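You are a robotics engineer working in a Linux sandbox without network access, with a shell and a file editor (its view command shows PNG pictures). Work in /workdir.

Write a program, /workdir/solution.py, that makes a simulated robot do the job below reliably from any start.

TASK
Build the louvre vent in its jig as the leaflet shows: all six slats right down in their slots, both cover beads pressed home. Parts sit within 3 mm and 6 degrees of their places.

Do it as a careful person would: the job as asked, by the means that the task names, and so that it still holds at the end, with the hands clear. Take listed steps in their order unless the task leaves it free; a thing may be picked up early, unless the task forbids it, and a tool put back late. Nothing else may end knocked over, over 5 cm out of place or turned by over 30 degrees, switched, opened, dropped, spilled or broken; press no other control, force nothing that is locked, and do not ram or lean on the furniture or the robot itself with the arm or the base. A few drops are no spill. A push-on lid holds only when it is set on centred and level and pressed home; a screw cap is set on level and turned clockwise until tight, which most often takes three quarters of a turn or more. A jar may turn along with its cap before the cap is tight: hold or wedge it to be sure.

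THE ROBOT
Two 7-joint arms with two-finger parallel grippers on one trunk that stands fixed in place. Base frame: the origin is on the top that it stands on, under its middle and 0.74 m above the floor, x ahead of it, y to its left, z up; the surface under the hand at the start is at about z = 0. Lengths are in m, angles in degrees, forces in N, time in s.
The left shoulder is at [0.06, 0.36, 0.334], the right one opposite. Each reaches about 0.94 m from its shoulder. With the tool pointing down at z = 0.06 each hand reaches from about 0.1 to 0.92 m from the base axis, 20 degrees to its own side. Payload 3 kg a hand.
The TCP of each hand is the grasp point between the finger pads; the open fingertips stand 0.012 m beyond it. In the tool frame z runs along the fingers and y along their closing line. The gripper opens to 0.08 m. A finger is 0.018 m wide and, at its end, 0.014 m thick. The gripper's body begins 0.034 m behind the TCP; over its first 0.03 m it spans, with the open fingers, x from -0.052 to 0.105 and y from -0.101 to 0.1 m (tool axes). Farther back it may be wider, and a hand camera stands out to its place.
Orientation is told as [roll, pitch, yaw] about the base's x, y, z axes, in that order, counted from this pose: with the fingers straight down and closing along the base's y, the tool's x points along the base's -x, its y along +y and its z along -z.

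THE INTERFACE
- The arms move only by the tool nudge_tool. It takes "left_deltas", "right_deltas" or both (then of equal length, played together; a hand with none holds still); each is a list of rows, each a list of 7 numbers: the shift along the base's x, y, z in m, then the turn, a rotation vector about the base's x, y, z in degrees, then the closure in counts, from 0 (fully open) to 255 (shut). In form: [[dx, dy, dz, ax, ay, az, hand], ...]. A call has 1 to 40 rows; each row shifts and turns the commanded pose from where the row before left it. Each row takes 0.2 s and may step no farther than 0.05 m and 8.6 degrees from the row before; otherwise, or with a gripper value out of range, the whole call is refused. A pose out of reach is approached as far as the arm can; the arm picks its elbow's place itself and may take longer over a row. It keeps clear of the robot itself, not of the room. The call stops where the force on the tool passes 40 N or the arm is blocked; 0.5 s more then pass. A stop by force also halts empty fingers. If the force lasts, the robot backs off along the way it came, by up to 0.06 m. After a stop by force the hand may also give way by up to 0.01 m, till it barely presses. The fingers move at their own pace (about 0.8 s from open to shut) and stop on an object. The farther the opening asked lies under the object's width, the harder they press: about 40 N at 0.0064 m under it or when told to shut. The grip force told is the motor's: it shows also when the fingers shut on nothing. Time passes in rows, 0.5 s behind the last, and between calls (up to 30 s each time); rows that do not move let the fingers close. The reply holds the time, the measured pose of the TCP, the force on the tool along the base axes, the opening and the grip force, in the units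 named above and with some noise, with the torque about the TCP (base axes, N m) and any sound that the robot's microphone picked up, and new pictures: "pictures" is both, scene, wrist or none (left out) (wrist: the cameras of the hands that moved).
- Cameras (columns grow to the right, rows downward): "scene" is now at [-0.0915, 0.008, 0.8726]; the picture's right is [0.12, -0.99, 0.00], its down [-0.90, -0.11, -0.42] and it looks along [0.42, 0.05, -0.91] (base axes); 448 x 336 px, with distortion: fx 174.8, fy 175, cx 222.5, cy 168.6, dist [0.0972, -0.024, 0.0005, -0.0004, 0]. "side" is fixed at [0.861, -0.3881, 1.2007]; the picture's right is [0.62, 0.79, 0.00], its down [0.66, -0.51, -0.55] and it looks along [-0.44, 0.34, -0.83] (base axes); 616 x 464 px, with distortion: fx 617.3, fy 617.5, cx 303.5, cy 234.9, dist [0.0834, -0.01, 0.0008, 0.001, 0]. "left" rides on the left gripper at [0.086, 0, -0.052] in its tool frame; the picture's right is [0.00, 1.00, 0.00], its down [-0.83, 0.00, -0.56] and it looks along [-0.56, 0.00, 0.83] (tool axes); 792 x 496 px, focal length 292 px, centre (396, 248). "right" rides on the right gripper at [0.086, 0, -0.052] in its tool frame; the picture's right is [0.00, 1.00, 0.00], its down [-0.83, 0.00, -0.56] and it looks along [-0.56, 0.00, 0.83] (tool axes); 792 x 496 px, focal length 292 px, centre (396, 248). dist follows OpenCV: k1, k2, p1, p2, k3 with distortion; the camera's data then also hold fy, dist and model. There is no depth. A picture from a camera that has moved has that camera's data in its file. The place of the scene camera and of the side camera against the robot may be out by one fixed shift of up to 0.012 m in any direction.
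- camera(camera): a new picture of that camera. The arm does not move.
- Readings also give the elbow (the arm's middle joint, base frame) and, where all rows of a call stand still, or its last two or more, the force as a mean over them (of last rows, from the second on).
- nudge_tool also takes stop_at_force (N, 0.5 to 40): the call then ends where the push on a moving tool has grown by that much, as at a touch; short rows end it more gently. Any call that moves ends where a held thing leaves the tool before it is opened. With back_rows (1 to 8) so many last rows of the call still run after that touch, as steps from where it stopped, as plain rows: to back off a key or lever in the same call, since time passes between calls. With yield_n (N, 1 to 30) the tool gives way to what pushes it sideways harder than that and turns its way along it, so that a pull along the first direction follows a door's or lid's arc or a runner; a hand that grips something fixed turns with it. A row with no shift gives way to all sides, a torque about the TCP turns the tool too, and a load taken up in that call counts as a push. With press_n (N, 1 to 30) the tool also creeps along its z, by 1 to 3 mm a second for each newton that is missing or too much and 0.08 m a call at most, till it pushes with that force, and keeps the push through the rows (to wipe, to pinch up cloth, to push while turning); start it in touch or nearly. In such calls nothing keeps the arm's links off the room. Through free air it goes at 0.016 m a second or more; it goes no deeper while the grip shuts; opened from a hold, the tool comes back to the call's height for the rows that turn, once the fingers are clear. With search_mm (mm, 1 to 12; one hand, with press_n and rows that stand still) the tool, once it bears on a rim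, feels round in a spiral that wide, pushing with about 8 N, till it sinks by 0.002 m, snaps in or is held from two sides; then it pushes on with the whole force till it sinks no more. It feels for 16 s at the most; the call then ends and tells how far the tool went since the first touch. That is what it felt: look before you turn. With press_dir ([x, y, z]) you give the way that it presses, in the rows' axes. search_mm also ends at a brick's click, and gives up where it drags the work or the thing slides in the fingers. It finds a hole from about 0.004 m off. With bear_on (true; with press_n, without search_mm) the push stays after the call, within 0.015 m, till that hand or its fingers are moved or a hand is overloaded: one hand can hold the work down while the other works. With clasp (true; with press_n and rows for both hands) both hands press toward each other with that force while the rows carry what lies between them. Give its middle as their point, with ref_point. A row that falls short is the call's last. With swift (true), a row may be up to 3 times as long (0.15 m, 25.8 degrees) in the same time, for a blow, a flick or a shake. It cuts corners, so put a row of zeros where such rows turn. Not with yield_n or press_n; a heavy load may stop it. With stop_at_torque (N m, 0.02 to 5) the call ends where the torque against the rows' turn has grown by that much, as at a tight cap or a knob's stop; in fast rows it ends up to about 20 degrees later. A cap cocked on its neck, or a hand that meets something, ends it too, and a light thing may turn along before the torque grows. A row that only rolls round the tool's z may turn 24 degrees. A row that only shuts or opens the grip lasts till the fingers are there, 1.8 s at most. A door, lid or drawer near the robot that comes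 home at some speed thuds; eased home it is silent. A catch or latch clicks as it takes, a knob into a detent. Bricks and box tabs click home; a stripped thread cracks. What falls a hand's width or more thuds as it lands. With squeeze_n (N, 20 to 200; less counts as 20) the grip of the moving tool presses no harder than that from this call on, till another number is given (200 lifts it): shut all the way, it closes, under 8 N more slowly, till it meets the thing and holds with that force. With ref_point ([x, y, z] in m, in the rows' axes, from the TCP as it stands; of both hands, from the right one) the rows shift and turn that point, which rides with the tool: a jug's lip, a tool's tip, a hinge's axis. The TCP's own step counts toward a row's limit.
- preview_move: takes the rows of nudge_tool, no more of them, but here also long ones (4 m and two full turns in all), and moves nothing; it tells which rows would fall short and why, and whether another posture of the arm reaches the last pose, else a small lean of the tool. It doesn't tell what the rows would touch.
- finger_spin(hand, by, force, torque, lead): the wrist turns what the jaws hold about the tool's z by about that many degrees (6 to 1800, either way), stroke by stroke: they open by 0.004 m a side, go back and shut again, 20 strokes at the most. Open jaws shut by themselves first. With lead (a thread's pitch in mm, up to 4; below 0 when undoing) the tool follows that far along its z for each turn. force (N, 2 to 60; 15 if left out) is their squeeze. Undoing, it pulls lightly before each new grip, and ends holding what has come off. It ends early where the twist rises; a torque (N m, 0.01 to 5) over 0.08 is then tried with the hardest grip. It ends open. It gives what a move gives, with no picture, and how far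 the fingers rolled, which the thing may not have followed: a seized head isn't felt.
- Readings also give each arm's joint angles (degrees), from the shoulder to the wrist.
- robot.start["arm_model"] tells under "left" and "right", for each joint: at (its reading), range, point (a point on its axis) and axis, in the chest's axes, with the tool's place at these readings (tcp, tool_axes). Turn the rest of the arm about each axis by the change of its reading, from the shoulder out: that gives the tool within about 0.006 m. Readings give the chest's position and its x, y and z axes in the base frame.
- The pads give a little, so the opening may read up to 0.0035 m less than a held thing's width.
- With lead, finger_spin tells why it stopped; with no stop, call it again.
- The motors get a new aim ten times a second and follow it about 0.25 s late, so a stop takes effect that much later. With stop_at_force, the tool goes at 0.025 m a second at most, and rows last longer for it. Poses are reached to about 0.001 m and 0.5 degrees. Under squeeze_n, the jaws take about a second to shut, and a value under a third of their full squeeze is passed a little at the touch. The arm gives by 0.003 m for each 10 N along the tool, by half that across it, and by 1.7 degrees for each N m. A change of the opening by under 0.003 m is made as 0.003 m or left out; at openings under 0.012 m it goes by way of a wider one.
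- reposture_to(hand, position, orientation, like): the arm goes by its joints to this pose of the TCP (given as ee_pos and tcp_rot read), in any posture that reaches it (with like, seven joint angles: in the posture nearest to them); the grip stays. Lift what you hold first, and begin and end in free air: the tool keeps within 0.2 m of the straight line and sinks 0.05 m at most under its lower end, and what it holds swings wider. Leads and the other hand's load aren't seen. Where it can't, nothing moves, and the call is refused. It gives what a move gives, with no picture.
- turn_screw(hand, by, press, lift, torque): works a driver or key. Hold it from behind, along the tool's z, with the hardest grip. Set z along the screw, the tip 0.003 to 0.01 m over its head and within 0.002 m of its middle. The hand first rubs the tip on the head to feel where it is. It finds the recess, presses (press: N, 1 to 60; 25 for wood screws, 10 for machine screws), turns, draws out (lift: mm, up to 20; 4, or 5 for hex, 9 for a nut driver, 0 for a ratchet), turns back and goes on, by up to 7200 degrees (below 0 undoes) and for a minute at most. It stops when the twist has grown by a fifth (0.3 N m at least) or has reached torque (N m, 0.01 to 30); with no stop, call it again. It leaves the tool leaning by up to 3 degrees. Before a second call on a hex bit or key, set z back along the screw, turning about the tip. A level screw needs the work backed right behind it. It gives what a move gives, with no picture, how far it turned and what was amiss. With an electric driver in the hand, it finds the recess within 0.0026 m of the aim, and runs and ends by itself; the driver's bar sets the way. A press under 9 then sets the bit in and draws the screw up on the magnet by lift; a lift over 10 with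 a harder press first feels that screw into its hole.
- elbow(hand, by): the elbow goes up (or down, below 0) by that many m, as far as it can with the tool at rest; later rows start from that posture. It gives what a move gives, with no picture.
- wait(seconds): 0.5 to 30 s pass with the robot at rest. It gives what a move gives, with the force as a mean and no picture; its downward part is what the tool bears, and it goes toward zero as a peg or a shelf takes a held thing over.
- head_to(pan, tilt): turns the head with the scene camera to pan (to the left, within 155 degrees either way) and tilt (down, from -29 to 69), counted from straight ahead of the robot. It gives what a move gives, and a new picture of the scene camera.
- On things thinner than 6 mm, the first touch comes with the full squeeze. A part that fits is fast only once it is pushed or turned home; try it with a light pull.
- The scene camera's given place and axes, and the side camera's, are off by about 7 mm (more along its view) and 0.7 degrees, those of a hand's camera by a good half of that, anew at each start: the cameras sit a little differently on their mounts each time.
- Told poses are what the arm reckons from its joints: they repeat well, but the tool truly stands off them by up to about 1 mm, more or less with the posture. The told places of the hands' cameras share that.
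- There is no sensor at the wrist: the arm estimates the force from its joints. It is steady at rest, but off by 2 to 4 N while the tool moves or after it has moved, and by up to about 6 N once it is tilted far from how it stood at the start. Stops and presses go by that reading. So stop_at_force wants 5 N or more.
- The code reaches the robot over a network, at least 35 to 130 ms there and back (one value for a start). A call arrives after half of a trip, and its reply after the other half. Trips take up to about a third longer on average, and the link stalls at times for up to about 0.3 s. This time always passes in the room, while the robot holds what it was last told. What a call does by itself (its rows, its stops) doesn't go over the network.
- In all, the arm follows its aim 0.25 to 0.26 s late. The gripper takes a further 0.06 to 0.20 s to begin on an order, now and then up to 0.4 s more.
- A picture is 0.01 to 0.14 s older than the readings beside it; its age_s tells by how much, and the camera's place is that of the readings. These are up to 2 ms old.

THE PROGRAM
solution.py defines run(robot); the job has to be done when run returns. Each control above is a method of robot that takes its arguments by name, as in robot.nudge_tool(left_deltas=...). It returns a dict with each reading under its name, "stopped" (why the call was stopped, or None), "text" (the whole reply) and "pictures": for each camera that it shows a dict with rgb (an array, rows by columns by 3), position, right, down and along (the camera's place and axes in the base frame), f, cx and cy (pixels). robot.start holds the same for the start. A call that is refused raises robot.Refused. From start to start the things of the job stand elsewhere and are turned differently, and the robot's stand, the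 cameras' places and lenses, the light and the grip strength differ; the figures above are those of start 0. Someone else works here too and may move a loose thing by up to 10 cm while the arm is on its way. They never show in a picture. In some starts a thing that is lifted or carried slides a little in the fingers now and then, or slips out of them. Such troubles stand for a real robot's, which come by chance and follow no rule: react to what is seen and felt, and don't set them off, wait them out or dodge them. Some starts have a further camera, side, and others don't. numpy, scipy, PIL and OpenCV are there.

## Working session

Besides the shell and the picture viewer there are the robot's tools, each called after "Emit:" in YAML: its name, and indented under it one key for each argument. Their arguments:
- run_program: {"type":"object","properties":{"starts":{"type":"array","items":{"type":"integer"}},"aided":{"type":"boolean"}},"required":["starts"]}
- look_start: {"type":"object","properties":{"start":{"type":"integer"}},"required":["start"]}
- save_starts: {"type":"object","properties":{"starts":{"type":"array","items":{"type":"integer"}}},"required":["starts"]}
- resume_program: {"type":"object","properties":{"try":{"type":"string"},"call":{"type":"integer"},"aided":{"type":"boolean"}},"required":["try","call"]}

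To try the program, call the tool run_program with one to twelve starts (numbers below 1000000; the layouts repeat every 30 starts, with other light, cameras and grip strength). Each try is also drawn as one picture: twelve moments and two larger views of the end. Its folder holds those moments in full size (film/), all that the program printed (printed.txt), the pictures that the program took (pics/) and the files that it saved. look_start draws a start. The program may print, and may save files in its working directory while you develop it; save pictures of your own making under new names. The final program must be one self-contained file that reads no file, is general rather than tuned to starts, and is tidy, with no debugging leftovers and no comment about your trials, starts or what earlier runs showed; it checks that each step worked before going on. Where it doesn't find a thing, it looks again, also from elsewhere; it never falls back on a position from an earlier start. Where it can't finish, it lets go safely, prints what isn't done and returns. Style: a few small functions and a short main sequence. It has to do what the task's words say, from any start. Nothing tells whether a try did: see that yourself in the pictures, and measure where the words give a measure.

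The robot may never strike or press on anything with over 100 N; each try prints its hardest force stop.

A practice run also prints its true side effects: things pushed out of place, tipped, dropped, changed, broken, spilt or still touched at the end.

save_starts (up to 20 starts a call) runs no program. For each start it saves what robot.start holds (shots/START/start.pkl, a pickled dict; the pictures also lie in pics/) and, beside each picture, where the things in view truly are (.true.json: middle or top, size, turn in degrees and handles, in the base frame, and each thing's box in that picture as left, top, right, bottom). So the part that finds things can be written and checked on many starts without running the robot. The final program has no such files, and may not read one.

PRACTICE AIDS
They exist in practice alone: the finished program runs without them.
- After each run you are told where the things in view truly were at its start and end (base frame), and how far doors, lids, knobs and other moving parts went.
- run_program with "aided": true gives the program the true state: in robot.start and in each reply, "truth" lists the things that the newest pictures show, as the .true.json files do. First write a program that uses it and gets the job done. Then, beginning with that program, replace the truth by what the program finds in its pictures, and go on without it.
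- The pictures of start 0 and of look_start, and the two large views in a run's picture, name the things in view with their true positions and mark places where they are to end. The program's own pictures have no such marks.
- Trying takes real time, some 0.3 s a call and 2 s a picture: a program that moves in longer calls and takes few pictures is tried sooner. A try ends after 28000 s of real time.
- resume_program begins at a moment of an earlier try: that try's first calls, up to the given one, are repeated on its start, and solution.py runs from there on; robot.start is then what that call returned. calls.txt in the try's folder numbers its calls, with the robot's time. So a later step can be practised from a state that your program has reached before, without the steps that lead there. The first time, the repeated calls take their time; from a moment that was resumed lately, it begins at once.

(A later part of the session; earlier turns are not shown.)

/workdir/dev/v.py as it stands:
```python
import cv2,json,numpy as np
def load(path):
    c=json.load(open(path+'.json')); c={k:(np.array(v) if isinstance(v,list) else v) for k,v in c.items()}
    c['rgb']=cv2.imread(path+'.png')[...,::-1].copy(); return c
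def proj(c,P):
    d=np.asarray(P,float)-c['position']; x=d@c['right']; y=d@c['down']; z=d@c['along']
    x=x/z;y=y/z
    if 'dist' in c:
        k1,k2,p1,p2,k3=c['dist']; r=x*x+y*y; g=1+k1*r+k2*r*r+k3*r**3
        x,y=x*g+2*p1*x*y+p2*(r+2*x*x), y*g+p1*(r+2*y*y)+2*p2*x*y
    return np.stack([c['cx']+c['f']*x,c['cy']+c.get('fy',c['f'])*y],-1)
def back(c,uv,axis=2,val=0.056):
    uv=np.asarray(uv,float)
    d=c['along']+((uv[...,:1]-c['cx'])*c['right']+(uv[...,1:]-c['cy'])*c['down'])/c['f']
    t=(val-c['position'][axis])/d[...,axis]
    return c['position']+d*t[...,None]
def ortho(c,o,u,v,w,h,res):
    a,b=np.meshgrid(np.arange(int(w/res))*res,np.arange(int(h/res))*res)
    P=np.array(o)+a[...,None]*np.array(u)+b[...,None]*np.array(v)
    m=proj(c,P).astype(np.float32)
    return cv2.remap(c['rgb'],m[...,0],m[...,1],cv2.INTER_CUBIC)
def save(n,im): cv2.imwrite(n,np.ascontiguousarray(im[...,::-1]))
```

```bash
cd /workdir; ls; ls dev dev/src; cat dev/mk.sh; cat dev/src/main.py
```

```text
dev
pics
runs
shots
solution.py
start0
dev:
devtail.py
drops.py
exp2.py
exp3.py
exp4.py
exp5.py
exp6.py
exp_tail.py
fit.png
fit.py
kin.py
leaf.png
lib.py
m_scene.png
m_side.png
mk.sh
mont.py
pr.sh
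rail.png
show.py
src
stats_tail.py
summ.py
t.png
t1.py
t10.py
t2.py
t3.py
t4.py
t5.py
t6.py
t7.py
t8.py
t9.py
tile.py
tv.py
v.py
zoom.py
zoom2.py

dev/src:
main.py
main_s.py
main_v1.py
vis.py
#!/bin/bash
cd /workdir; cat dev/src/main.py dev/devtail.py > solution.py; python3 -c "import ast;ast.parse(open('solution.py').read())"
"""Builds the louvre vent: six slats into the frame's sloping slots, then a cover bead onto each rail."""
import contextlib
import itertools

import cv2
import numpy as np
from scipy.optimize import least_squares
from scipy.spatial.transform import Rotation

# The kit, in metres. The frame's origin is the middle of its top face, its slots slope down toward +y.
# Slats and beads have their origin in the middle, x along their length and y across the faces that are gripped.
FRAME_TOP = 0.056
FRAME_OUTER, FRAME_INNER = (0.089, 0.118), (0.059, 0.099)
SLOTS = 0.0567 - 0.029 * np.arange(6)
SLOT_MOUTH, SLOT_DEPTH = 0.00935, 0.007
HOLE, HOLE_RADIUS = (0.074, 0.085), 0.00315


def pose(at=(0, 0, 0), roll=0, pitch=0, yaw=0):
    m = np.eye(4)
    m[:3, :3] = Rotation.from_euler("xyz", [roll, pitch, yaw], degrees=True).as_matrix()
    m[:3, 3] = at
    return m


def shifted(m, by):
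    """The pose moved by six numbers: mm along and degrees about its own axes."""
    step = pose(np.asarray(by[:3]) / 1000)
    step[:3, :3] = Rotation.from_rotvec(by[3:], degrees=True).as_matrix()
    return m @ step


def offset(a, b):
    """The six numbers that shift pose a to pose b."""
    d = np.linalg.inv(a) @ b
    return np.r_[d[:3, 3] * 1000, Rotation.from_matrix(d[:3, :3]).as_rotvec(degrees=True)]


def apply(m, points):
    return np.asarray(points) @ m[:3, :3].T + m[:3, 3]


class View:
    """A hand camera's picture; mount is the correction to the camera's told place."""

    def __init__(self, picture, mount):
        red, _, blue = cv2.GaussianBlur(picture["rgb"].astype(np.float32), (0, 0), 0.7).transpose(2, 0, 1)
        self.wood = red - 0.7 * blue
        self.tint = (red - blue) / (red + blue + 150)
        self.told = pose(picture["position"])
        axes = np.column_stack([picture[k] for k in ("right", "down", "along")])
        self.told[:3, :3] = Rotation.from_matrix(axes).as_matrix()
        self.lens = np.array([[picture["f"], 0, picture["cx"] - 0.5], [0, picture["f"], picture["cy"] - 0.5], [0, 0, 1]])
        self.finger_row = picture["cy"] + 0.21 * picture["f"]
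        self.mount = mount

    def matrix(self, body):
        return self.lens @ (np.linalg.inv(shifted(self.told, self.mount)) @ body)[:3]

    def project(self, body, points):
        m = self.matrix(body)
        p = points @ m[:, :3].T + m[:, 3]
        return p[:, :2] / np.maximum(p[:, 2:], 1e-3)


def along_edges(edges, spacing, least):
    """Points along straight edges, at least so many on each, and the edges' directions."""
    points, directions = [], []
    for a, b in np.asarray(edges, float):
        length = np.linalg.norm(b - a)
        if length > 0.0025:
            inset, n = min(spacing / length, 1 / 3), max(least, int(length / spacing))
            points += [a + (b - a) * t for t in np.linspace(inset, 1 - inset, n)]
            directions += [(b - a) / length] * n
    return np.array(points), np.array(directions)


def frame_outline():
    """The edges of the frame's top face, each with the wood on its left as seen from above."""
    (ox, oy), (ix, iy), half = FRAME_OUTER, FRAME_INNER, SLOT_MOUTH / 2
    rail = [p for y in SLOTS for p in ((ix, y + half), (ix + SLOT_DEPTH, y + half), (ix + SLOT_DEPTH, y - half), (ix, y - half))]
    rail = [(ix, iy)] + rail + [(ix, -iy)]
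    loops = [[(ox, oy), (-ox, oy), (-ox, -oy), (ox, -oy)], rail + [(-x, y) for x, y in rail[::-1]]]
    points, directions = along_edges([((*a, 0), (*b, 0)) for loop in loops for a, b in zip(loop, loop[1:] + loop[:1])], 0.004, 2)
    a = np.linspace(0, 2 * np.pi, 12, endpoint=False)
    ring, tangents = np.c_[np.cos(a), np.sin(a), 0 * a], np.c_[np.sin(a), -np.cos(a), 0 * a]
    holes = [HOLE_RADIUS * ring + (sx * HOLE[0], sy * HOLE[1], 0) for sx in (-1, 1) for sy in (-1, 1)]
    return np.vstack([points] + holes), np.vstack([directions] + [tangents] * 4)


class Frame:
    half = (*FRAME_OUTER, 0)
    edges = frame_outline()

    def outline(self, view, body):
        return self.edges


class Part:
    """A wooden box with chamfered edges."""

    def __init__(self, name, half, chamfer):
        self.name, self.half = name, np.array(half)
        self.corners = np.array([(self.half - chamfer * (1 - face)) * signs
                                 for face in np.eye(3) for signs in itertools.product((-1, 1), repeat=3)])

    def outline(self, view, body):
        hull = cv2.convexHull(view.project(body, self.corners).astype(np.float32), clockwise=True, returnPoints=False)[:, 0]
        return along_edges(np.stack([self.corners[hull], self.corners[np.roll(hull, -1)]], 1), 0.003, 6)


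FRAME = Frame()
SLAT = Part("slat", (0.0655, 0.003, 0.020), 0.0015)
BEAD = Part("bead", (0.118, 0.015, 0.0055), 0.0005)


def find_edges(view, shape, body, reach):
    """For the outline's points in sight: where the wood ends within reach pixels of each, and whether it does."""
    points, directions = shape.outline(view, body)
    at = view.project(body, points)
    tangent = view.project(body, points + 1e-4 * directions) - at
    tangent /= np.linalg.norm(tangent, axis=1, keepdims=True) + 1e-9
    normal = tangent[:, ::-1] * (-1, 1)
    steps = np.arange(-reach - 1, reach + 1.1, 0.5)
    lines = at[:, None] + steps[:, None] * normal[:, None]
    profile = sum(cv2.remap(view.wood, (lines + k * tangent[:, None]).astype(np.float32), None, cv2.INTER_LINEAR,
                            borderMode=cv2.BORDER_REPLICATE) for k in (-1.5, 0, 1.5)) / 3
    drop = profile[:, :-2] - profile[:, 2:]
    best = np.argmax(drop[:, 1:-1], axis=1)
    before, peak, after = (drop[np.arange(len(at)), best + k] for k in range(3))
    found = steps[best + 2] + 0.25 * (before - after) / np.minimum(before - 2 * peak + after, -1e-6)
    seen = np.all((at > 4) & (at < (view.wood.shape[1] - 5, view.finger_row)), axis=1)
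    sharp = (peak > 3) & (peak >= before) & (peak >= after)
    return points[seen], normal[seen], (at + found[:, None] * normal)[seen], sharp[seen]


def fit(views, shape, guess, slack, reaches=(8, 4, 2, 2), calibrate=False):
    """Lays the shape's outline on the edges in the pictures. Gives its pose and the share of the outline that is borne out.

    slack is how far the guess may be off (mm, degrees). With calibrate, the views' common mount is fitted too.
    """
    x = np.r_[np.zeros(6), views[0].mount if calibrate else []]
    scale = np.r_[slack, [4, 4, 8, 0.5, 0.5, 0.5]][:len(x)]

    def misses(x):
        if calibrate:
            views[0].mount[:] = x[6:]
        body = shifted(guess, x[:6])
        return np.concatenate([((v.project(body, p) - at) * n).sum(1)[ok] for v, (p, n, at, ok) in zip(views, edges)])

    for reach in reaches:
        edges = [find_edges(v, shape, shifted(guess, x[:6]), reach) for v in views]
        soft = reach / 4
        x = least_squares(lambda x: np.r_[0.4 * np.arctan(misses(x) / soft), x / scale], x, x_scale=scale, max_nfev=12).x
    return shifted(guess, x[:6]), np.sum(np.abs(misses(x)) < 1) / max(sum(len(e[0]) for e in edges), 20)


def search(view, half, around, reach, yaws, count=1):
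    """The poses within reach (x, y) of around, at its height, where a wooden rectangle of this half size stands out most."""
    cell, rim, margin = 0.002, 3, 9
    hx, hy = (int(round(h / cell)) for h in half[:2])
    pad = max(hx, hy) + margin
    n = int(max(reach) / cell)
    cuts = np.linspace(-hx, hx, 5).astype(int)
    grid = np.array([[0, cell, -(n + pad) * cell], [cell, 0, -(n + pad) * cell], [0, 0, 0], [0, 0, 1]])

    def mean(x0, x1, y0, y1):
        (x0, x1), (y0, y1) = sorted((x0, x1)), sorted((y0, y1))
        s = [sums[pad + i:pad + i + 2 * n + 1, pad + j:pad + j + 2 * n + 1] for i in (x0, x1) for j in (y0, y1)]
        return (s[0] - s[1] - s[2] + s[3]) / ((x1 - x0) * (y1 - y0))

    peaks = []
    for yaw in yaws:
        plane = around @ pose(yaw=yaw)
        sums = cv2.integral(cv2.warpPerspective(view.tint, view.matrix(plane) @ grid, (2 * (n + pad) + 1,) * 2,
                                                flags=cv2.INTER_LINEAR | cv2.WARP_INVERSE_MAP, borderMode=cv2.BORDER_REPLICATE))
        sides = [mean(s * (hx - rim), s * hx, -hy, hy) - mean(s * hx, s * (hx + margin), -hy, hy) for s in (-1, 1)]
        sides += [mean(a, b, s * (hy - rim), s * hy) - mean(a, b, s * hy, s * (hy + margin)) for s in (-1, 1) for a, b in zip(cuts, cuts[1:])]
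        score = (np.min(sides, 0) + 0.5 * np.mean(sides, 0)).astype(np.float32)
        for i, j in np.argwhere((score == cv2.dilate(score, np.ones((15, 15)))) & (score > 0.04)):
            peaks.append((score[i, j], plane @ pose(((i - n - 0.5) * cell, (j - n - 0.5) * cell, 0))))
    found = []
    for _, peak in sorted(peaks, key=lambda p: -p[0]):
        apart = all(np.any(np.abs(offset(f, peak)[:2]) > 1000 * np.array(half[:2]) + 20) for f in found)
        if len(found) < count and apart and np.all(np.abs(offset(around, peak)[:2]) < 1000 * np.array(reach)):
            found.append(peak)
    return found


BOARD_TOP = -0.036
SLAT_REST, BEAD_REST = BOARD_TOP + 0.023, BOARD_TOP + 0.0175
BEAD_TIPPED = 34
SLAT_GRIP, BEAD_GRIP = pose((0, 0, 0.023), pitch=17), pose((0, 0, 0.0115), pitch=20)
FINGERTIPS = pose((0, 0, 0.0146), pitch=10)
CAMERA = (-0.086, 0, 0.052)
TRIES = 6


class Trouble(Exception):
    """A step has not worked out."""


def raised(m, height):
    return pose((0, 0, height)) @ m


def heading(m):
    return np.degrees(np.arctan2(m[1, 0], m[0, 0]))


def level(m, toward=0):
    """The pose set level, and turned end for end if that brings its yaw nearer to toward."""
    return pose(m[:3, 3], yaw=toward + (heading(m) - toward + 90) % 180 - 90)


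class Hand:
    def __init__(self, robot, side):
        self.robot, self.side, self.sign = robot, side, 1 if side == "left" else -1
        self.mount = np.zeros(6)
        self.closure = 0
        self.held_width, self.taken_at = 0, None
        self.snapped = False
        self.read(robot.start)
        self.aim = self.pose

    def read(self, reply):
        self.reply = reply
        self.pose = pose(reply[self.side + "_ee_pos"], *reply[self.side + "_tcp_rot"])
        self.opening = reply[self.side + "_opening"]
        self.snapped |= any(line.startswith("heard") and "snap" in line for line in reply["text"].splitlines())

    def send(self, rows, **options):
        """Plays the rows and tells whether something stopped them."""
        self.read(self.robot.nudge_tool(**{self.side + "_deltas": [[*map(float, r), self.closure] for r in rows]}, **options))
        if self.reply["stopped"]:
            self.aim = self.pose
        if self.held_width and self.opening < self.held_width / 2:
            self.held_width = 0
            raise Trouble("the part slipped out of the fingers")
        return bool(self.reply["stopped"])

    def rest(self, rows=1, **options):
        return self.send([[0] * 6] * rows, **options)

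    def step(self, target, pace=0.04, rest=0, **options):
        """One straight move. It counts from the commanded pose, round which the measured one scatters, in whole tenths of a mm."""
        shift = target[:3, 3] - self.aim[:3, 3]
        turn = Rotation.from_matrix(target[:3, :3] @ self.aim[:3, :3].T).as_rotvec(degrees=True)
        n = int(min(36, max(np.linalg.norm(shift) / pace, np.linalg.norm(turn) / 8) + 1))
        rows = np.diff(np.c_[np.linspace(0, shift, n + 1).round(4), np.linspace(0, turn, n + 1).round(2)], axis=0)
        stopped = self.send([*rows] + [[0] * 6] * rest, **options)
        self.aim = self.pose if stopped or self.miss(target) > 1.5 else shifted(target, 0.25 * offset(target, self.pose))
        return stopped

    def miss(self, target):
        """How far (mm) the tool, or a point a few cm from it, is off the target."""
        d = offset(self.pose, target)
        return max(np.linalg.norm(d[:3]), np.linalg.norm(d[3:]))

    def move(self, target, **options):
        for _ in range(3):
            if self.step(target, **options):
                raise Trouble(f"the {self.side} hand was stopped on its way")
            if self.miss(target) < 1.5:
                return
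        if self.miss(target) > 3:
            raise Trouble(f"the {self.side} hand does not reach its aim")

    def rise(self, height):
        self.move(raised(self.aim, height), pace=0.01)

    def view(self):
        self.rest(2, pictures="wrist")
        return View(self.reply["pictures"][self.side], self.mount)

    def view_from(self, target):
        self.move(target, rest=2, pictures="wrist")
        return View(self.reply["pictures"][self.side], self.mount)

    def look(self, spot, distance):
        """A picture from this far along the spot's z, with the spot well clear of the fingers."""
        return self.view_from(spot @ pose((0, 0, distance), pitch=21) @ np.linalg.inv(pose(CAMERA)))

    def shut(self, width=0):
        """Shuts the fingers and tells whether they have met a part of this width."""
        self.closure = 255
        self.rest()
        self.held_width = width if abs(self.opening - width) < 0.004 else 0
        return self.held_width > 0

    def let_go(self):
        self.held_width, self.closure = 0, int(255 * max(0, 1 - (self.opening + 0.015) / 0.08))
        self.rest()

    def take(self, part, grip, width):
        """Picks up the part and gives the hand's pose against it; the pads settle it across its width."""
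        self.closure = int(255 * (1 - (width + 0.02) / 0.08))
        self.move(raised(part @ grip, 0.04), rest=2)
        self.move(part @ grip, pace=0.004, stop_at_force=10)
        if not self.shut(width):
            self.let_go()
            raise Trouble("the fingers did not close on the part")
        self.taken_at = self.pose
        self.rise(0.065)
        return shifted(grip, offset(part @ grip, self.taken_at) * (1, 0, 1, 0, 1, 0))

    def set_down(self, place):
        self.move(raised(place, 0.065))
        self.move(raised(place, 0.02), pace=0.01)
        self.step(raised(place, -0.001), pace=0.002, stop_at_force=6)
        self.let_go()
        self.rise(0.065)

    def withdraw(self):
        """Gets clear of the work, and takes what is held back to where it came from."""
        with contextlib.suppress(Trouble):
            self.step(raised(self.pose, max(0.02, FRAME_TOP + 0.07 - self.pose[2, 3])), pace=0.01)
            if self.held_width:
                self.set_down(self.taken_at)

    def park(self):
        home = pose((0.42, 0.44 * self.sign, 0.34), pitch=17)
        if self.miss(home) > 10:
            self.step(raised(self.pose, max(0, 0.33 - self.pose[2, 3])))
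            self.step(home)


def find_frame(hand):
    for place in ((0.35, 0), (0.35, 0.2 * hand.sign), (0.35, -0.2 * hand.sign), (0.5, 0)):
        around = pose((*place, FRAME_TOP))
        for rough in search(hand.look(around, 0.38), FRAME.half, around, (0.15, 0.3), range(-90, 90, 3), count=2):
            view = hand.look(rough, 0.32)
            for guess in search(view, FRAME.half, rough, (0.03, 0.03), range(-4, 5)):
                fits = [fit([view], FRAME, guess @ pose(yaw=yaw), [8, 8, 12, 0.3, 0.3, 2], (12, 8, 4, 2, 2)) for yaw in (0, 180)]
                frame, support = max(fits, key=lambda f: f[1])
                if support > 0.6:
                    return frame, view
    raise Trouble("the frame is not to be seen")


def calibrate(hand):
    """Finds the frame, and how the hand's camera sits on its mount, from views turned and tilted about the frame."""
    def refit():
        flat = pose((*frame[:2, 3], FRAME_TOP), yaw=heading(frame))
        return fit(views, FRAME, flat, [8, 8, 1, 0.1, 0.1, 2], (14, 8, 4, 2, 2), calibrate=True)

    hand.mount[:] = 0
    frame, view = find_frame(hand)
    views, s = [view], hand.sign
    frame, support = refit()
    for turn in (pose((0, 0.12 * s, 0.02)), pose((0, 0, 0.02), yaw=-30 * s), pose(yaw=-90 * s), pose(roll=28)):
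        views.append(hand.look(level(frame) @ turn, 0.2))
        frame, support = refit()
    if support < 0.6:
        raise Trouble(f"the {hand.side} camera's views of the frame do not agree")
    return frame


def refresh(frame, view):
    """Follows the frame, which has some play in its jig."""
    found, support = fit([view], FRAME, frame, [2, 2, 1, 0.03, 0.03, 0.5], (12, 6, 3, 2))
    if support > 0.35:
        frame[:] = found


def find_slat(hand, frame):
    for side, distance in ((hand.sign, 0.2), (hand.sign, 0.3), (-hand.sign, 0.25)):
        around = level(frame) @ pose((0, 0.25 * side, SLAT_REST + 0.018))
        found = search(hand.look(around, distance), SLAT.half, around, (0.04, 0.1), range(-9, 10, 3), count=4)
        for rough in sorted(found, key=lambda g: abs(offset(frame, g)[1])):
            view = hand.look(rough, 0.175)
            for guess in search(view, SLAT.half, rough, (0.04, 0.016), range(-3, 4)):
                slat, support = fit([view], SLAT, raised(guess, -0.018), [8, 3, 1, 0.5, 0.3, 2])
                if support > 0.88:
                    return slat
    raise Trouble("no upright slat is to be seen")


def slat_in_slot(frame, slot, proud=0):
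    return frame @ pose((0, SLOTS[slot], 0), roll=45) @ pose((0, 0, proud - 0.0238))


def slat_at_mouth(frame, slot, back):
    """A slat leaning less than its slot, back by this much from where its edge wedges in the slot's mouth."""
    lean = 31
    skew = np.radians(45 - lean)
    wedge = 0.0015 + (SLOT_MOUTH * np.sqrt(0.5) - 2 * SLAT.half[1] * np.cos(skew)) / np.sin(skew)
    lip = np.array([0, SLOTS[slot] + SLOT_MOUTH / 2, 0]) + back * np.sqrt(0.5) * np.array([0, -1, 1])
    return frame @ pose(lip, roll=lean) @ pose((0, -SLAT.half[1], SLAT.half[2] - wedge))


def holding(goal, grip):
    """The hand's pose that brings a part, held with this grip, to the goal."""
    return (goal if goal[0, 0] > 0 else goal @ pose(yaw=180)) @ grip


def look_at_slot(hand, frame, slot):
    """How far the slat in the slot stands proud at its higher end, or None if the slot is empty."""
    view = hand.look(level(frame @ pose((0, SLOTS[slot], 0))), 0.18)
    refresh(frame, view)
    fits = [fit([view], SLAT, slat_in_slot(frame, slot, proud), [0.1, 0.1, 3, 0.1, 2, 0.1], (4, 2, 2)) for proud in np.arange(0, 0.036, 0.004)]
    slat, support = max(fits, key=lambda f: f[1])
    off = offset(slat_in_slot(frame, slot), slat)
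    return off[2] / 1000 + SLAT.half[0] * abs(np.radians(off[4])) if support > 0.25 else None


def insert_slat(hand, frame, slot):
    """Sets a slat's lower edge in the slot's mouth and lets it slide down."""
    def at(back, aside=0):
        return pose((aside, 0.0004, 0)) @ holding(slat_at_mouth(frame, slot, back), grip)

    top = level(find_slat(hand, frame) @ pose((0, 0, 0.018)))
    grip = hand.take(raised(top, -0.018), SLAT_GRIP, 2 * SLAT.half[1])
    view = hand.view_from(pose((0.014, 0, 0.012)) @ at(0.016) @ pose(pitch=3))
    refresh(frame, view)
    slat, _ = fit([view], SLAT, hand.pose @ np.linalg.inv(grip), [0.1, 2, 0.7, 0.3, 0.1, 0.3], (10, 5, 2, 2))
    grip = np.linalg.inv(slat) @ hand.pose
    for back, aside in ((0.016, 0), (0.011, -0.0012), (0.011, 0.0012)):
        hand.move(at(back, aside), pace=0.02)
        hand.step(at(0, aside), pace=0.001, stop_at_force=6)
        if hand.miss(at(0, aside)) < 4.5:
            hand.let_go()
            hand.rest(2)
            if not hand.shut(2 * SLAT.half[1]):
                return hand.rise(0.03)
    hand.move(at(0.016), pace=0.004)
    raise Trouble("the slat does not enter its slot")


def push_slat(hand, frame, slot, proud):
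    """Pushes the slat down along its slot with the shut fingertips."""
    start, end = (level(slat_in_slot(frame, slot, p) @ pose((0, 0.003, SLAT.half[2] + 0.001))) @ FINGERTIPS for p in (proud + 0.01, -0.002))
    hand.shut()
    hand.move(raised(start, 0.02))
    hand.move(start, pace=0.01)
    hand.step(end, pace=0.0015, stop_at_force=10)
    hand.rise(0.03)


def fit_slat(hand, frame, slot):
    proud = look_at_slot(hand, frame, slot)
    if proud is None:
        insert_slat(hand, frame, slot)
        proud = look_at_slot(hand, frame, slot)
    if proud is not None and proud > 0.0018:
        push_slat(hand, frame, slot, proud)
        proud = look_at_slot(hand, frame, slot)
    if proud is None or proud > 0.0018:
        raise Trouble("the slat is not down in its slot")


def find_bead(hand, frame):
    for side, distance in ((hand.sign, 0.3), (hand.sign, 0.38), (-hand.sign, 0.35)):
        around = level(frame) @ pose((0, 0.33 * side, BEAD_REST + 0.004))
        for guess in search(hand.look(around, distance), BEAD.half, around, (0.11, 0.16), range(-90, 90, 2), count=2):
            views = [hand.look(guess @ pose((0, aside, 0)), 0.28) for aside in (0.1, -0.1, 0)]
            rests = [pose((0, 0, -0.004))] + [pose((0, 0, -0.0085), roll=s * BEAD_TIPPED) for s in (-1, 1)]
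            bead, support = max((fit(views, BEAD, guess @ rest, [4, 4, 2, 2, 1, 2]) for rest in rests), key=lambda f: f[1])
            if support > 0.85:
                return bead
    raise Trouble("no loose bead is to be seen")


def bead_on_rail(hand, frame, rail):
    return level(frame @ pose((rail * HOLE[0], 0, BEAD.half[2]), yaw=90), -90 * hand.sign)


def place_bead(hand, frame, rail):
    """Sets a bead on the rail with both dowels in their holes."""
    def held(view):
        return fit([view], BEAD, hand.pose @ np.linalg.inv(grip), [0.1, 2, 3, 0.1, 2, 1], (10, 5, 2, 2))[0]

    grip = hand.take(level(find_bead(hand, frame)), BEAD_GRIP, 2 * BEAD.half[1])
    hand.move(level(frame) @ pose((0, 0.12 * hand.sign, 0.06)) @ grip)
    hand.snapped = False
    for _ in range(3):
        view = hand.view_from(raised(bead_on_rail(hand, frame, rail), 0.028) @ grip @ pose(pitch=3))
        refresh(frame, view)
        grip = np.linalg.inv(held(view)) @ hand.pose
        home = bead_on_rail(hand, frame, rail)
        hand.move(raised(home, 0.013) @ grip, pace=0.02)
        hand.step(raised(home, 0.002) @ grip, pace=0.001, stop_at_force=5)
        if offset(home, hand.pose @ np.linalg.inv(grip))[2] > 3.5:
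            hand.rest(5, press_n=8, press_dir=[0, 0, -1], search_mm=3)
        off = offset(home, held(hand.view()))
        if hand.snapped or off[2] + 1000 * HOLE[1] * abs(np.radians(off[4])) < 5:
            hand.let_go()
            return hand.rise(0.035)
        hand.rise(0.012)
    raise Trouble("the bead's dowels do not find their holes")


def press_bead(hand, frame, rail):
    """Presses on the bead's middle with the shut fingertips until it snaps home."""
    touch = bead_on_rail(hand, frame, rail) @ pose((0, 0, BEAD.half[2])) @ FINGERTIPS
    hand.shut()
    hand.move(raised(touch, 0.012))
    hand.step(raised(touch, -0.016), pace=0.001, stop_at_force=30)
    hand.rise(0.035)
    if not hand.snapped:
        raise Trouble("the bead has not snapped home")


def keep_trying(step, hand, *args):
    for _ in range(TRIES):
        try:
            return step(hand, *args)
        except (Trouble, hand.robot.Refused) as trouble:
            print(f"{step.__name__}: {trouble}")
            hand.withdraw()
    raise Trouble(f"{step.__name__} has failed {TRIES} times")


def run(robot):
    left, right = Hand(robot, "left"), Hand(robot, "right")
    other, frames = {left: right, right: left}, {}
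    to_do = [(f"slat {slot + 1}", fit_slat, left if slot < 3 else right, slot) for slot in range(6)]
    for name, hand, rail in (("far", left, 1), ("near", right, -1)):
        to_do += [(f"placing the {name} bead", place_bead, hand, rail), (f"pressing the {name} bead", press_bead, hand, rail)]
    try:
        right.park()
        for hand in (right, left):
            other[hand].park()
            frames[hand] = keep_trying(calibrate, hand)
        while to_do:
            _, step, hand, place = to_do[0]
            other[hand].park()
            keep_trying(step, hand, frames[hand], place)
            to_do.pop(0)
    except Trouble as trouble:
        print(f"Stopped, as {trouble}. Not done: {', '.join(name for name, *_ in to_do)}.")
    left.park()
    right.park()
```

```bash
cd /workdir/dev; for f in devtail.py src/devtail.py exp5.py src/exp5.py exp6.py src/exp6.py summ.py drops.py t9.py t10.py; do if [ -f $f ]; then echo "=== $f"; cat $f; fi; done
```

```text
=== devtail.py


# ---- dev instrumentation ----
import sys as _sys, time as _time, re as _re, pickle as _pickle, traceback as _tb
np.set_printoptions(suppress=True, linewidth=220, precision=2)
_LOG = open('log.txt', 'w'); _N = [0]; _T = [None]; _FITS = []
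def _log(*a): __builtins_print(*a, file=_LOG); _LOG.flush()
__builtins_print = print
def print(*a):
    __builtins_print('c%d' % _N[0], *a); _log('##', *a)
class _Rob:
    def __init__(s, r): s.r = r; s.start = r.start; s.Refused = r.Refused
    def __getattr__(s, name):
        def call(**kw):
            o = getattr(s.r, name)(**kw); _N[0] += 1
            side = 'left' if 'left_deltas' in kw or kw.get('hand') == 'left' else 'right'
            rows = kw.get(side + '_deltas', [[0] * 7])
            extra = [l for l in o['text'].split('\n') if l.startswith('heard') or 'went since' in l or 'short' in l]
            st = _re.sub(r'the force on the tool changed by as much.*', 'TOUCH', o['stopped'] or '')[:110]
            _log(_N[0], side[0], name[:5], 't%.0f' % o['time_s'], 'n%d g%d' % (len(rows), rows[-1][6]), ','.join(k[:5] for k in kw if 'deltas' not in k), (np.array(o[side + '_ee_pos']) * 1000).round(1), o[side + '_tcp_rot'],
                 'F', o[side + '_ft_force'], 'T', o[side + '_torque'], 'op%.1f' % (o[side + '_opening'] * 1000), np.round(o[side + '_joint angles']).astype(int), st, *extra)
            if o.get('truth'): _T[0] = o['truth']
            for p in o.get('pictures', {}).values(): p['call'] = _N[0]
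            return o
        return call
_vi = View.__init__
def _vinit(s, picture, mount): _vi(s, picture, mount); s.call = picture.get('call')
View.__init__ = _vinit
_fit = fit
def fit(views, shape, guess, slack, *a, **k):
    m0 = views[0].mount.copy()
    p, sup = _fit(views, shape, guess, slack, *a, **k)
    name = getattr(shape, 'name', 'frame'); tr = ''
    c = [t for t in _T[0] or [] if t['name'] in ('louvre ' + name, 'cover ' + name)]
    if c:
        t = min(c, key=lambda t: np.linalg.norm(t['centre'] - p[:3, 3])); q = apply(p, (0, 0, dict(frame=-.018, slat=0, bead=-.0045)[name]))
        tr = 'ERR %s true yaw %s tilt %s' % (((q - t['centre']) * 1000).round(1), t['yaw'], t['tilt'])
    _log('   fit', name, [v.call for v in views], 'sup %.2f' % sup, 'moved', offset(guess, p), 'at', (p[:3, 3] * 1000).round(1), Rotation.from_matrix(p[:3, :3]).as_euler('xyz', degrees=True).round(1), tr, ('mount %s' % views[0].mount) if k.get('calibrate') else '')
    _FITS.append(dict(calls=[v.call for v in views], name=name, guess=guess.copy(), slack=slack, a=a, k=k, mount=m0, pose=p.copy(), sup=sup))
    return p, sup
_las = look_at_slot
def look_at_slot(hand, frame, slot):
    global _log
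    keep = _log; lines = []; _log = lambda *a: (lines.append(a) if a[0] == '   fit' and a[1] == 'slat' else keep(*a))
    try: r = _las(hand, frame, slot)
    finally: _log = keep
    best = max(lines, key=lambda a: a[3])
    _log('   SLOT', slot, 'proud', None if r is None else round(r * 1000, 1), 'sups', ' '.join(a[3][4:] for a in lines), best[-2])
    return r
_search = search
_SEARCH = []
def search(view, *a, **k):
    _SEARCH.append((view.call, view.mount.copy(), a, k)); _pickle.dump(_SEARCH, open('search.pkl', 'wb'))
    r = _search(view, *a, **k); _log('   search', view.call, [(p[:2, 3] * 1000).round().tolist() for p in r]); return r
_run = run
def run(robot):
    try: _run(_Rob(robot))
    except Exception: _log(_tb.format_exc()); raise
    finally: _pickle.dump(_FITS, open('fits.pkl', 'wb'))
=== exp5.py


import os as _os, random as _random
_S = int(_os.getcwd().split('start')[-1]) if 'start' in _os.getcwd() else 0
_R = _random.Random(_S)
_DROP = {}
_send = Hand.send
def _dsend(self, rows, **o):
    left = _DROP.get(self.side)
    if self.held_width and left is not None:
        d = np.cumsum([np.linalg.norm(r[:3]) for r in rows])
        if d[-1] > left:
            k = int(np.argmax(d > left)); _DROP[self.side] = None
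            wide = int(255 * (1 - (self.held_width + 0.02) / 0.08))
            r = [[*map(float, x), 255 if i < k - 1 else wide] for i, x in enumerate(rows[:k + 3])]
            self.read(self.robot.nudge_tool(**{self.side + '_deltas': r})); self.aim = self.pose
            _log('   DROP')
            return _send(self, [[0] * 6])
        _DROP[self.side] = left - d[-1]
    return _send(self, rows, **o)
Hand.send = _dsend
=== exp6.py


def _run(robot):
    left, right = Hand(robot, "left"), Hand(robot, "right")
    other, frames = {left: right, right: left}, {}
    right.park()
    for hand in (right, left):
        other[hand].park()
        frames[hand] = keep_trying(calibrate, hand)
    data = []
    for hand, slots in ((left, (0, 1, 2)), (right, (3, 4, 5))):
        other[hand].park(); frame = frames[hand]
        j = _R.choice([0, 0, 1, 2])
        for slot in slots[:j]: keep_trying(insert_slat, hand, frame, slot)
        _DROP[hand.side] = 0.065 + _R.uniform(0.0, 0.13 + 0.05 * j)
        try: insert_slat(hand, frame, slots[j])
        except Trouble: hand.withdraw()
        _DROP[hand.side] = None
        around = level(frame) @ pose((0, 0.15 * hand.sign, -0.01))
        views = [hand.look(around @ pose((0, a, 0)), 0.25) for a in (0.09, -0.09, 0)]
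        data.append(dict(side=hand.side, calls=[v.call for v in views], mount=hand.mount.copy(), frame=frame.copy(), truth=_T[0]))
        _pickle.dump(data, open('drops.pkl', 'wb'))
=== summ.py
"""summ.py RUNPREFIX: one line per start"""
import sys,glob,re
for d in sorted(glob.glob('/workdir/runs/%s_*'%sys.argv[1])):
    L=open(d+'/log.txt').read().split('\n'); out=[]
    for i,l in enumerate(L):
        if l.startswith('##'): out.append('\n    '+l[3:]+' @'+[x for x in L[:i] if x[:1].isdigit()][-1].split()[0])
        m=re.match(r'(\d+) . nudge \S+ n(\d+) g255 stop_ .*?(stopped in row (\d+))?( \(\w+ hand\): .*)?$',l)
        if m and 'op4' in l or m and 'op5' in l: out.append('%s/%s'%(m.group(4) or '-',m.group(2)))
        if 'SLOT' in l and 'None' not in l: out.append('p'+l.split()[3])
        if 'searc' in l and l[0].isdigit(): out.append('SEARCH')
        if 'snap' in l and l[0].isdigit(): out.append('snap')
        if 'thud' in l: out.append('THUD')
        if 'passed its limit' in l: out.append('LIMIT@'+l.split()[0])
        if 'Traceback' in l: out.append('CRASH')
    print(d.split('/')[-1],' '.join(out))
=== drops.py
from tv import *
import pickle
def drops(prefix):
    for d in sorted(glob.glob('/workdir/runs/%s_*'%prefix)):
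        if not os.path.exists(d+'/drops.pkl'): continue
        run=os.path.basename(d); cp=callpics(run)
        for x in pickle.load(open(d+'/drops.pkl','rb')):
            x['run']=run; x['pics']=[cp[c] for c in x['calls']]; yield x
if __name__=='__main__':
    ims=[]
    for i,x in enumerate(drops(sys.argv[1])):
        im=load(x['pics'][2])['rgb'][40:320,196:596].copy(); cv2.putText(im,'%d %s'%(i,x['run'][-3:]),(3,16),0,0.55,(255,255,0),2); ims.append(im)
    while len(ims)%4: ims.append(ims[0]*0)
    save('t.png',np.vstack([np.hstack(ims[i:i+4]) for i in range(0,len(ims),4)]))
=== t9.py
from drops import *
import main as V
from main import *
def loose_truth(x):
    f=x['frame'][:3,3]; s=1 if x['side']=='left' else -1; out=[]
    for t in x['truth']:
        if t['name']!='louvre slat': continue
        c=np.array(t['centre'])-f
        if c[1]*s<0: continue
        if abs(c[2]+.013)<.002 and t['tilt']<4 or abs(c[2]+.017)<.002 and abs(t['tilt']-45)<3: continue
        out.append((np.array(t['centre']),t['tilt']))
    return out
if __name__=='__main__':
  src=open('src/main.py').read().replace('(score > 0.04)','(score > -0.02)').replace("found.append(peak)","found.append(peak); SC.append(_)")
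  G={'SC':[]}; exec(src,G)
  for i,x in enumerate(drops('022')):
    lt=loose_truth(x); s=1 if x['side']=='left' else -1
    v=V.View(load(x['pics'][2]),x['mount']); line=''
    for hw in (.019,):
        G['SC'].clear()
        around=level(x['frame'])@pose((0,.15*s,-.018))
        c=G['search'](v,(.0655,hw),around,(.07,.2),range(-30,31,3),8)
        line+=' '.join('%s%.3f'%('*' if any(np.linalg.norm((p[:2,3]-t[0][:2])*(.5,1))<.012 for t in lt) else '',sc) for p,sc in zip(c,G['SC']))
    print(i,[((t[0]-x['frame'][:3,3])*1000).round().tolist()+[t[1]] for t in lt],line)
=== t10.py
from t9 import *
from scipy import ndimage as ni
def survey(views, half, around, reach, yaws, count=6):
    """half: half length, half width"""
    cell=.002; hx,hy=half; pad=int(hx/cell)+3; nx,ny=(int(r/cell) for r in reach); n=max(nx,ny)
    grid=np.array([[0,cell,-(n+pad)*cell],[cell,0,-(n+pad)*cell],[0,0,0],[0,0,1]])
    H=np.arange(0,.064,.004)
    marks=[((x*hx,y*hy,0),0,1/24) for x in np.linspace(-.85,.85,8) for y in (-1,1)]+[((x*hx,y*hy,0),1,1/18) for x in (-1,1) for y in (-.6,0,.6)]
    marks+=[((x*hx,y*hy,0),2,1/15) for x in np.linspace(-.8,.8,5) for y in (-.55,0,.55)]
    peaks=[]
    for yaw in yaws:
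        plane=around@pose(yaw=yaw); vol=np.zeros((len(H),3,2*(n+pad)+1,2*(n+pad)+1),np.float32)
        for k,h in enumerate(H):
            for v in views:
                im=cv2.warpPerspective(v.log,v.matrix(raised(plane,h))@grid,vol.shape[2:],flags=cv2.INTER_LINEAR|cv2.WARP_INVERSE_MAP,borderMode=cv2.BORDER_REPLICATE)
                g=[np.abs(cv2.blur(cv2.Sobel(im,-1,1-a,a,ksize=1),((1,7),(3,1))[a])).max(2) for a in (0,1)]
                e=[cv2.dilate(np.minimum(x/TAU,1),np.ones((3,3))) for x in g]
                vol[k]+=np.array([e[0],e[1],-np.maximum(e[0],np.clip(1-(im[...,0]-im[...,2])/.2,0,1))])/len(views)
        best=np.full((2*n+1,)*2,-9,np.float32); which=np.zeros(best.shape,int); bodies=[]
        for z,roll,pitch in itertools.product(H[1:12],range(-60,61,15),(-18,-9,0,9,18)):
            b=pose((0,0,z),roll,pitch); p=np.round(apply(b,[m[0] for m in marks])/(cell,cell,.004)).astype(int)
            if p[:,2].min()<0 or p[:,2].max()>=len(H): continue
            sc=sum(w*vol[k,c,pad+i:pad+i+2*n+1,pad+j:pad+j+2*n+1] for (i,j,k),(_,c,w) in zip(p,marks))
            up=sc>best; best[up]=sc[up]; which[up]=len(bodies); bodies.append(b)
        for i,j in np.argwhere((best==cv2.dilate(best,np.ones((11,11))))&(best>.3)):
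            peaks.append((best[i,j],plane@pose(((i-n)*cell,(j-n)*cell,0))@bodies[which[i,j]]))
    found=[]
    for sc,p in sorted(peaks,key=lambda p:-p[0]):
        if len(found)<count and all(np.any(np.abs(offset(f,p)[:2])>(60,20)) for _,f in found) and np.all(np.abs(offset(around,p)[:2])<1000*np.array(reach)): found.append((sc,p))
    return found
TAU=float(os.environ.get('TAU',.25))
def mkviews(x):
    vs=[]
    for p in x['pics']:
        pic=load(p); v=V.View(pic,x['mount']); v.log=np.log(cv2.GaussianBlur(pic['rgb'].astype(np.float32),(0,0),1)+20); vs.append(v)
    return vs
if __name__=='__main__':
  for i,x in enumerate(drops('022')):
    if len(sys.argv)>1 and str(i) not in sys.argv[1:]: continue
    lt=loose_truth(x); s=1 if x['side']=='left' else -1; vs=mkviews(x); t0=time.time()
    c=survey(vs,(.0655,.02),level(x['frame'])@pose((0,.15*s,-.036)),(.07,.2),range(-21,22,3))
    out=[]
    for sc,p in c[:4]:
        q,sup=fit(vs,SLAT,p@pose((0,0,-.003),roll=90),[6,6,6,8,3,4])
        ok=any(np.linalg.norm(q[:3,3]-t[0])<.005 for t in lt)
        out.append('%s%.2f/%.2f y%.0f z%.0f t%.0f'%('*' if ok else '',sc,sup,(q[1,3]-x['frame'][1,3])*1000,(q[2,3]-x['frame'][2,3])*1000,np.degrees(np.arccos(abs(q[2,2])))))
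    print(i,[((t[0]-x['frame'][:3,3])*1000).round().tolist()[1:]+[t[1]] for t in lt],' | '.join(out),'%.0fs'%(time.time()-t0))
```

```bash
cd /workdir/dev; for f in tv.py t8.py show.py zoom2.py; do echo "=== $f"; cat $f; done; ls ../runs | awk -F_ '{print $1}' | uniq -c; df -h /workdir | tail -1; du -sh /workdir/runs
```

```text
=== tv.py
import sys,glob,os,json,time; sys.path.insert(0,'/workdir/dev/src'); sys.path.insert(0,'/workdir/dev')
import numpy as np,cv2
np.set_printoptions(suppress=True,linewidth=200,precision=2)
from v import load,save
def draw(V,pic,view,items,scale=1):
    im=cv2.resize(pic['rgb'],None,fx=scale,fy=scale,interpolation=cv2.INTER_CUBIC)
    for shape,body in items:
        p,n,at,ok=V.find_edges(view,shape,body,2); uv=view.project(body,p)
        for q,a,o in zip(uv,at,ok):
            cv2.circle(im,tuple((((q+.5)*scale-.5)*16).round().astype(int)),14,(0,255,0) if o and np.linalg.norm(q-a)<1 else (255,0,0),-1,cv2.LINE_AA,4)
    return im
FXY={2:None}
def layout(d):
    t=json.load(open(f'/workdir/shots/{d%30}/pics/000_scene.true.json')); t=t if isinstance(t,list) else t['things']
    b=[x['centre'] for x in t if x['name']=='cover bead']; return b[0][0],round((b[0][1]+b[1][1])/2,3)
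def pics(run,side): return [f[:-4] for f in sorted(glob.glob(f'/workdir/runs/{run}/pics/*_{side}.png'))]
def callpics(run):
    """call number -> picture path, from the dev log"""
    calls=[int(l.split()[0]) for l in open(f'/workdir/runs/{run}/log.txt') if l[0].isdigit() and 'pictu' in l]
    fs=[f[:-4] for f in sorted(glob.glob(f'/workdir/runs/{run}/pics/*.png')) if not os.path.basename(f).startswith('000')]
    if len(calls)!=len(fs): print('picture count differs',len(calls),len(fs))
    return dict(zip(calls,fs))
=== t8.py
from t7 import *
R=[]
for run,kind,pics,f,true,fr in cases(['022_*']):
    if kind!='slat rest': continue
    v=V.View(pics[0],f['mount']); row=[]
    for dz in (0,-.012):
        p,s=V.fit([v],V.SLAT,V.raised(f['guess'],dz),[8,3,8,.5,.3,2],(12,6,3,2))
        row+=[s,*((p[:3,3]-true)*1000-fr)]
    R.append(row)
R=np.array(R); print(len(R)); print(R.mean(0)); print(R.std(0)); print(R.min(0)); print(R.max(0))
=== show.py
"""show.py RUN ncols scale call... : pictures with the fits made on them"""
from tv import *
import pickle,main as V
run=sys.argv[1]; n=int(sys.argv[2]); sc=float(sys.argv[3]); cp=callpics(run); F=pickle.load(open(f'/workdir/runs/{run}/fits.pkl','rb')); ims=[]
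for c in map(int,sys.argv[4:]):
    pic=load(cp[c]); fs=[f for f in F if c in f['calls']]
    best={}
    for f in fs:
        if f['name'] not in best or f['sup']>=best[f['name']]['sup']-(1 if f['name']=='frame' else 0): best[f['name']]=f
    m=fs[-1]['mount'] if fs else np.zeros(6)
    im=draw(V,pic,V.View(pic,m),[(getattr(V,k.upper()),f['pose']) for k,f in best.items()])
    im=cv2.resize(im,None,fx=sc,fy=sc,interpolation=cv2.INTER_AREA if sc<1 else cv2.INTER_CUBIC); cv2.putText(im,str(c),(5,20),0,0.6,(255,255,0),2); ims.append(im)
while len(ims)%n: ims.append(ims[0]*0)
save('/workdir/dev/t.png',np.vstack([np.hstack(ims[i:i+n]) for i in range(0,len(ims),n)]))
=== zoom2.py
from tv import *
import pickle,main as V
ims=[]
for a in sys.argv[1:]:
    run,c=a.split(':'); c=int(c)
    cp=callpics(run); F=pickle.load(open(f'/workdir/runs/{run}/fits.pkl','rb'))
    f=[f for f in F if f['name']=='slat' and f['calls']==[c]][0]
    pic=load(cp[c]); v=V.View(pic,f['mount']); S=9; col=[]
    for sx in (-1,1):
        c0=v.project(f['pose'],np.array([[sx*0.0655,0,0.02]]))[0].round().astype(int); x0,y0=c0[0]-16,c0[1]-22
        print(a,c0); im=cv2.resize(np.pad(pic['rgb'],((50,50),(50,50),(0,0)))[y0+50:y0+94,x0+50:x0+82],None,fx=S,fy=S,interpolation=cv2.INTER_CUBIC)
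        p,n,at,ok=V.find_edges(v,V.SLAT,f['pose'],2)
        for q in v.project(f['pose'],V.SLAT.corners): cv2.circle(im,tuple(((q-(x0,y0)+.5)*S).round().astype(int)),2,(0,255,0),-1)
        for q in at[ok]: cv2.circle(im,tuple(((q-(x0,y0)+.5)*S).round().astype(int)),2,(255,0,0),-1)
        col.append(im)
    ims.append(np.vstack(col))
save('t.png',np.hstack(ims))
      1 002
      1 004
      1 005
      1 006
      1 007
      1 008
      6 009
     12 010
      1 011
      1 013
      2 014
     12 015
      1 016
      1 017
      2 018
      1 019
      1 020
     12 021
     12 022
/dev/vda        252G  3.4G   78G   5% /
1.7G	/workdir/runs
```

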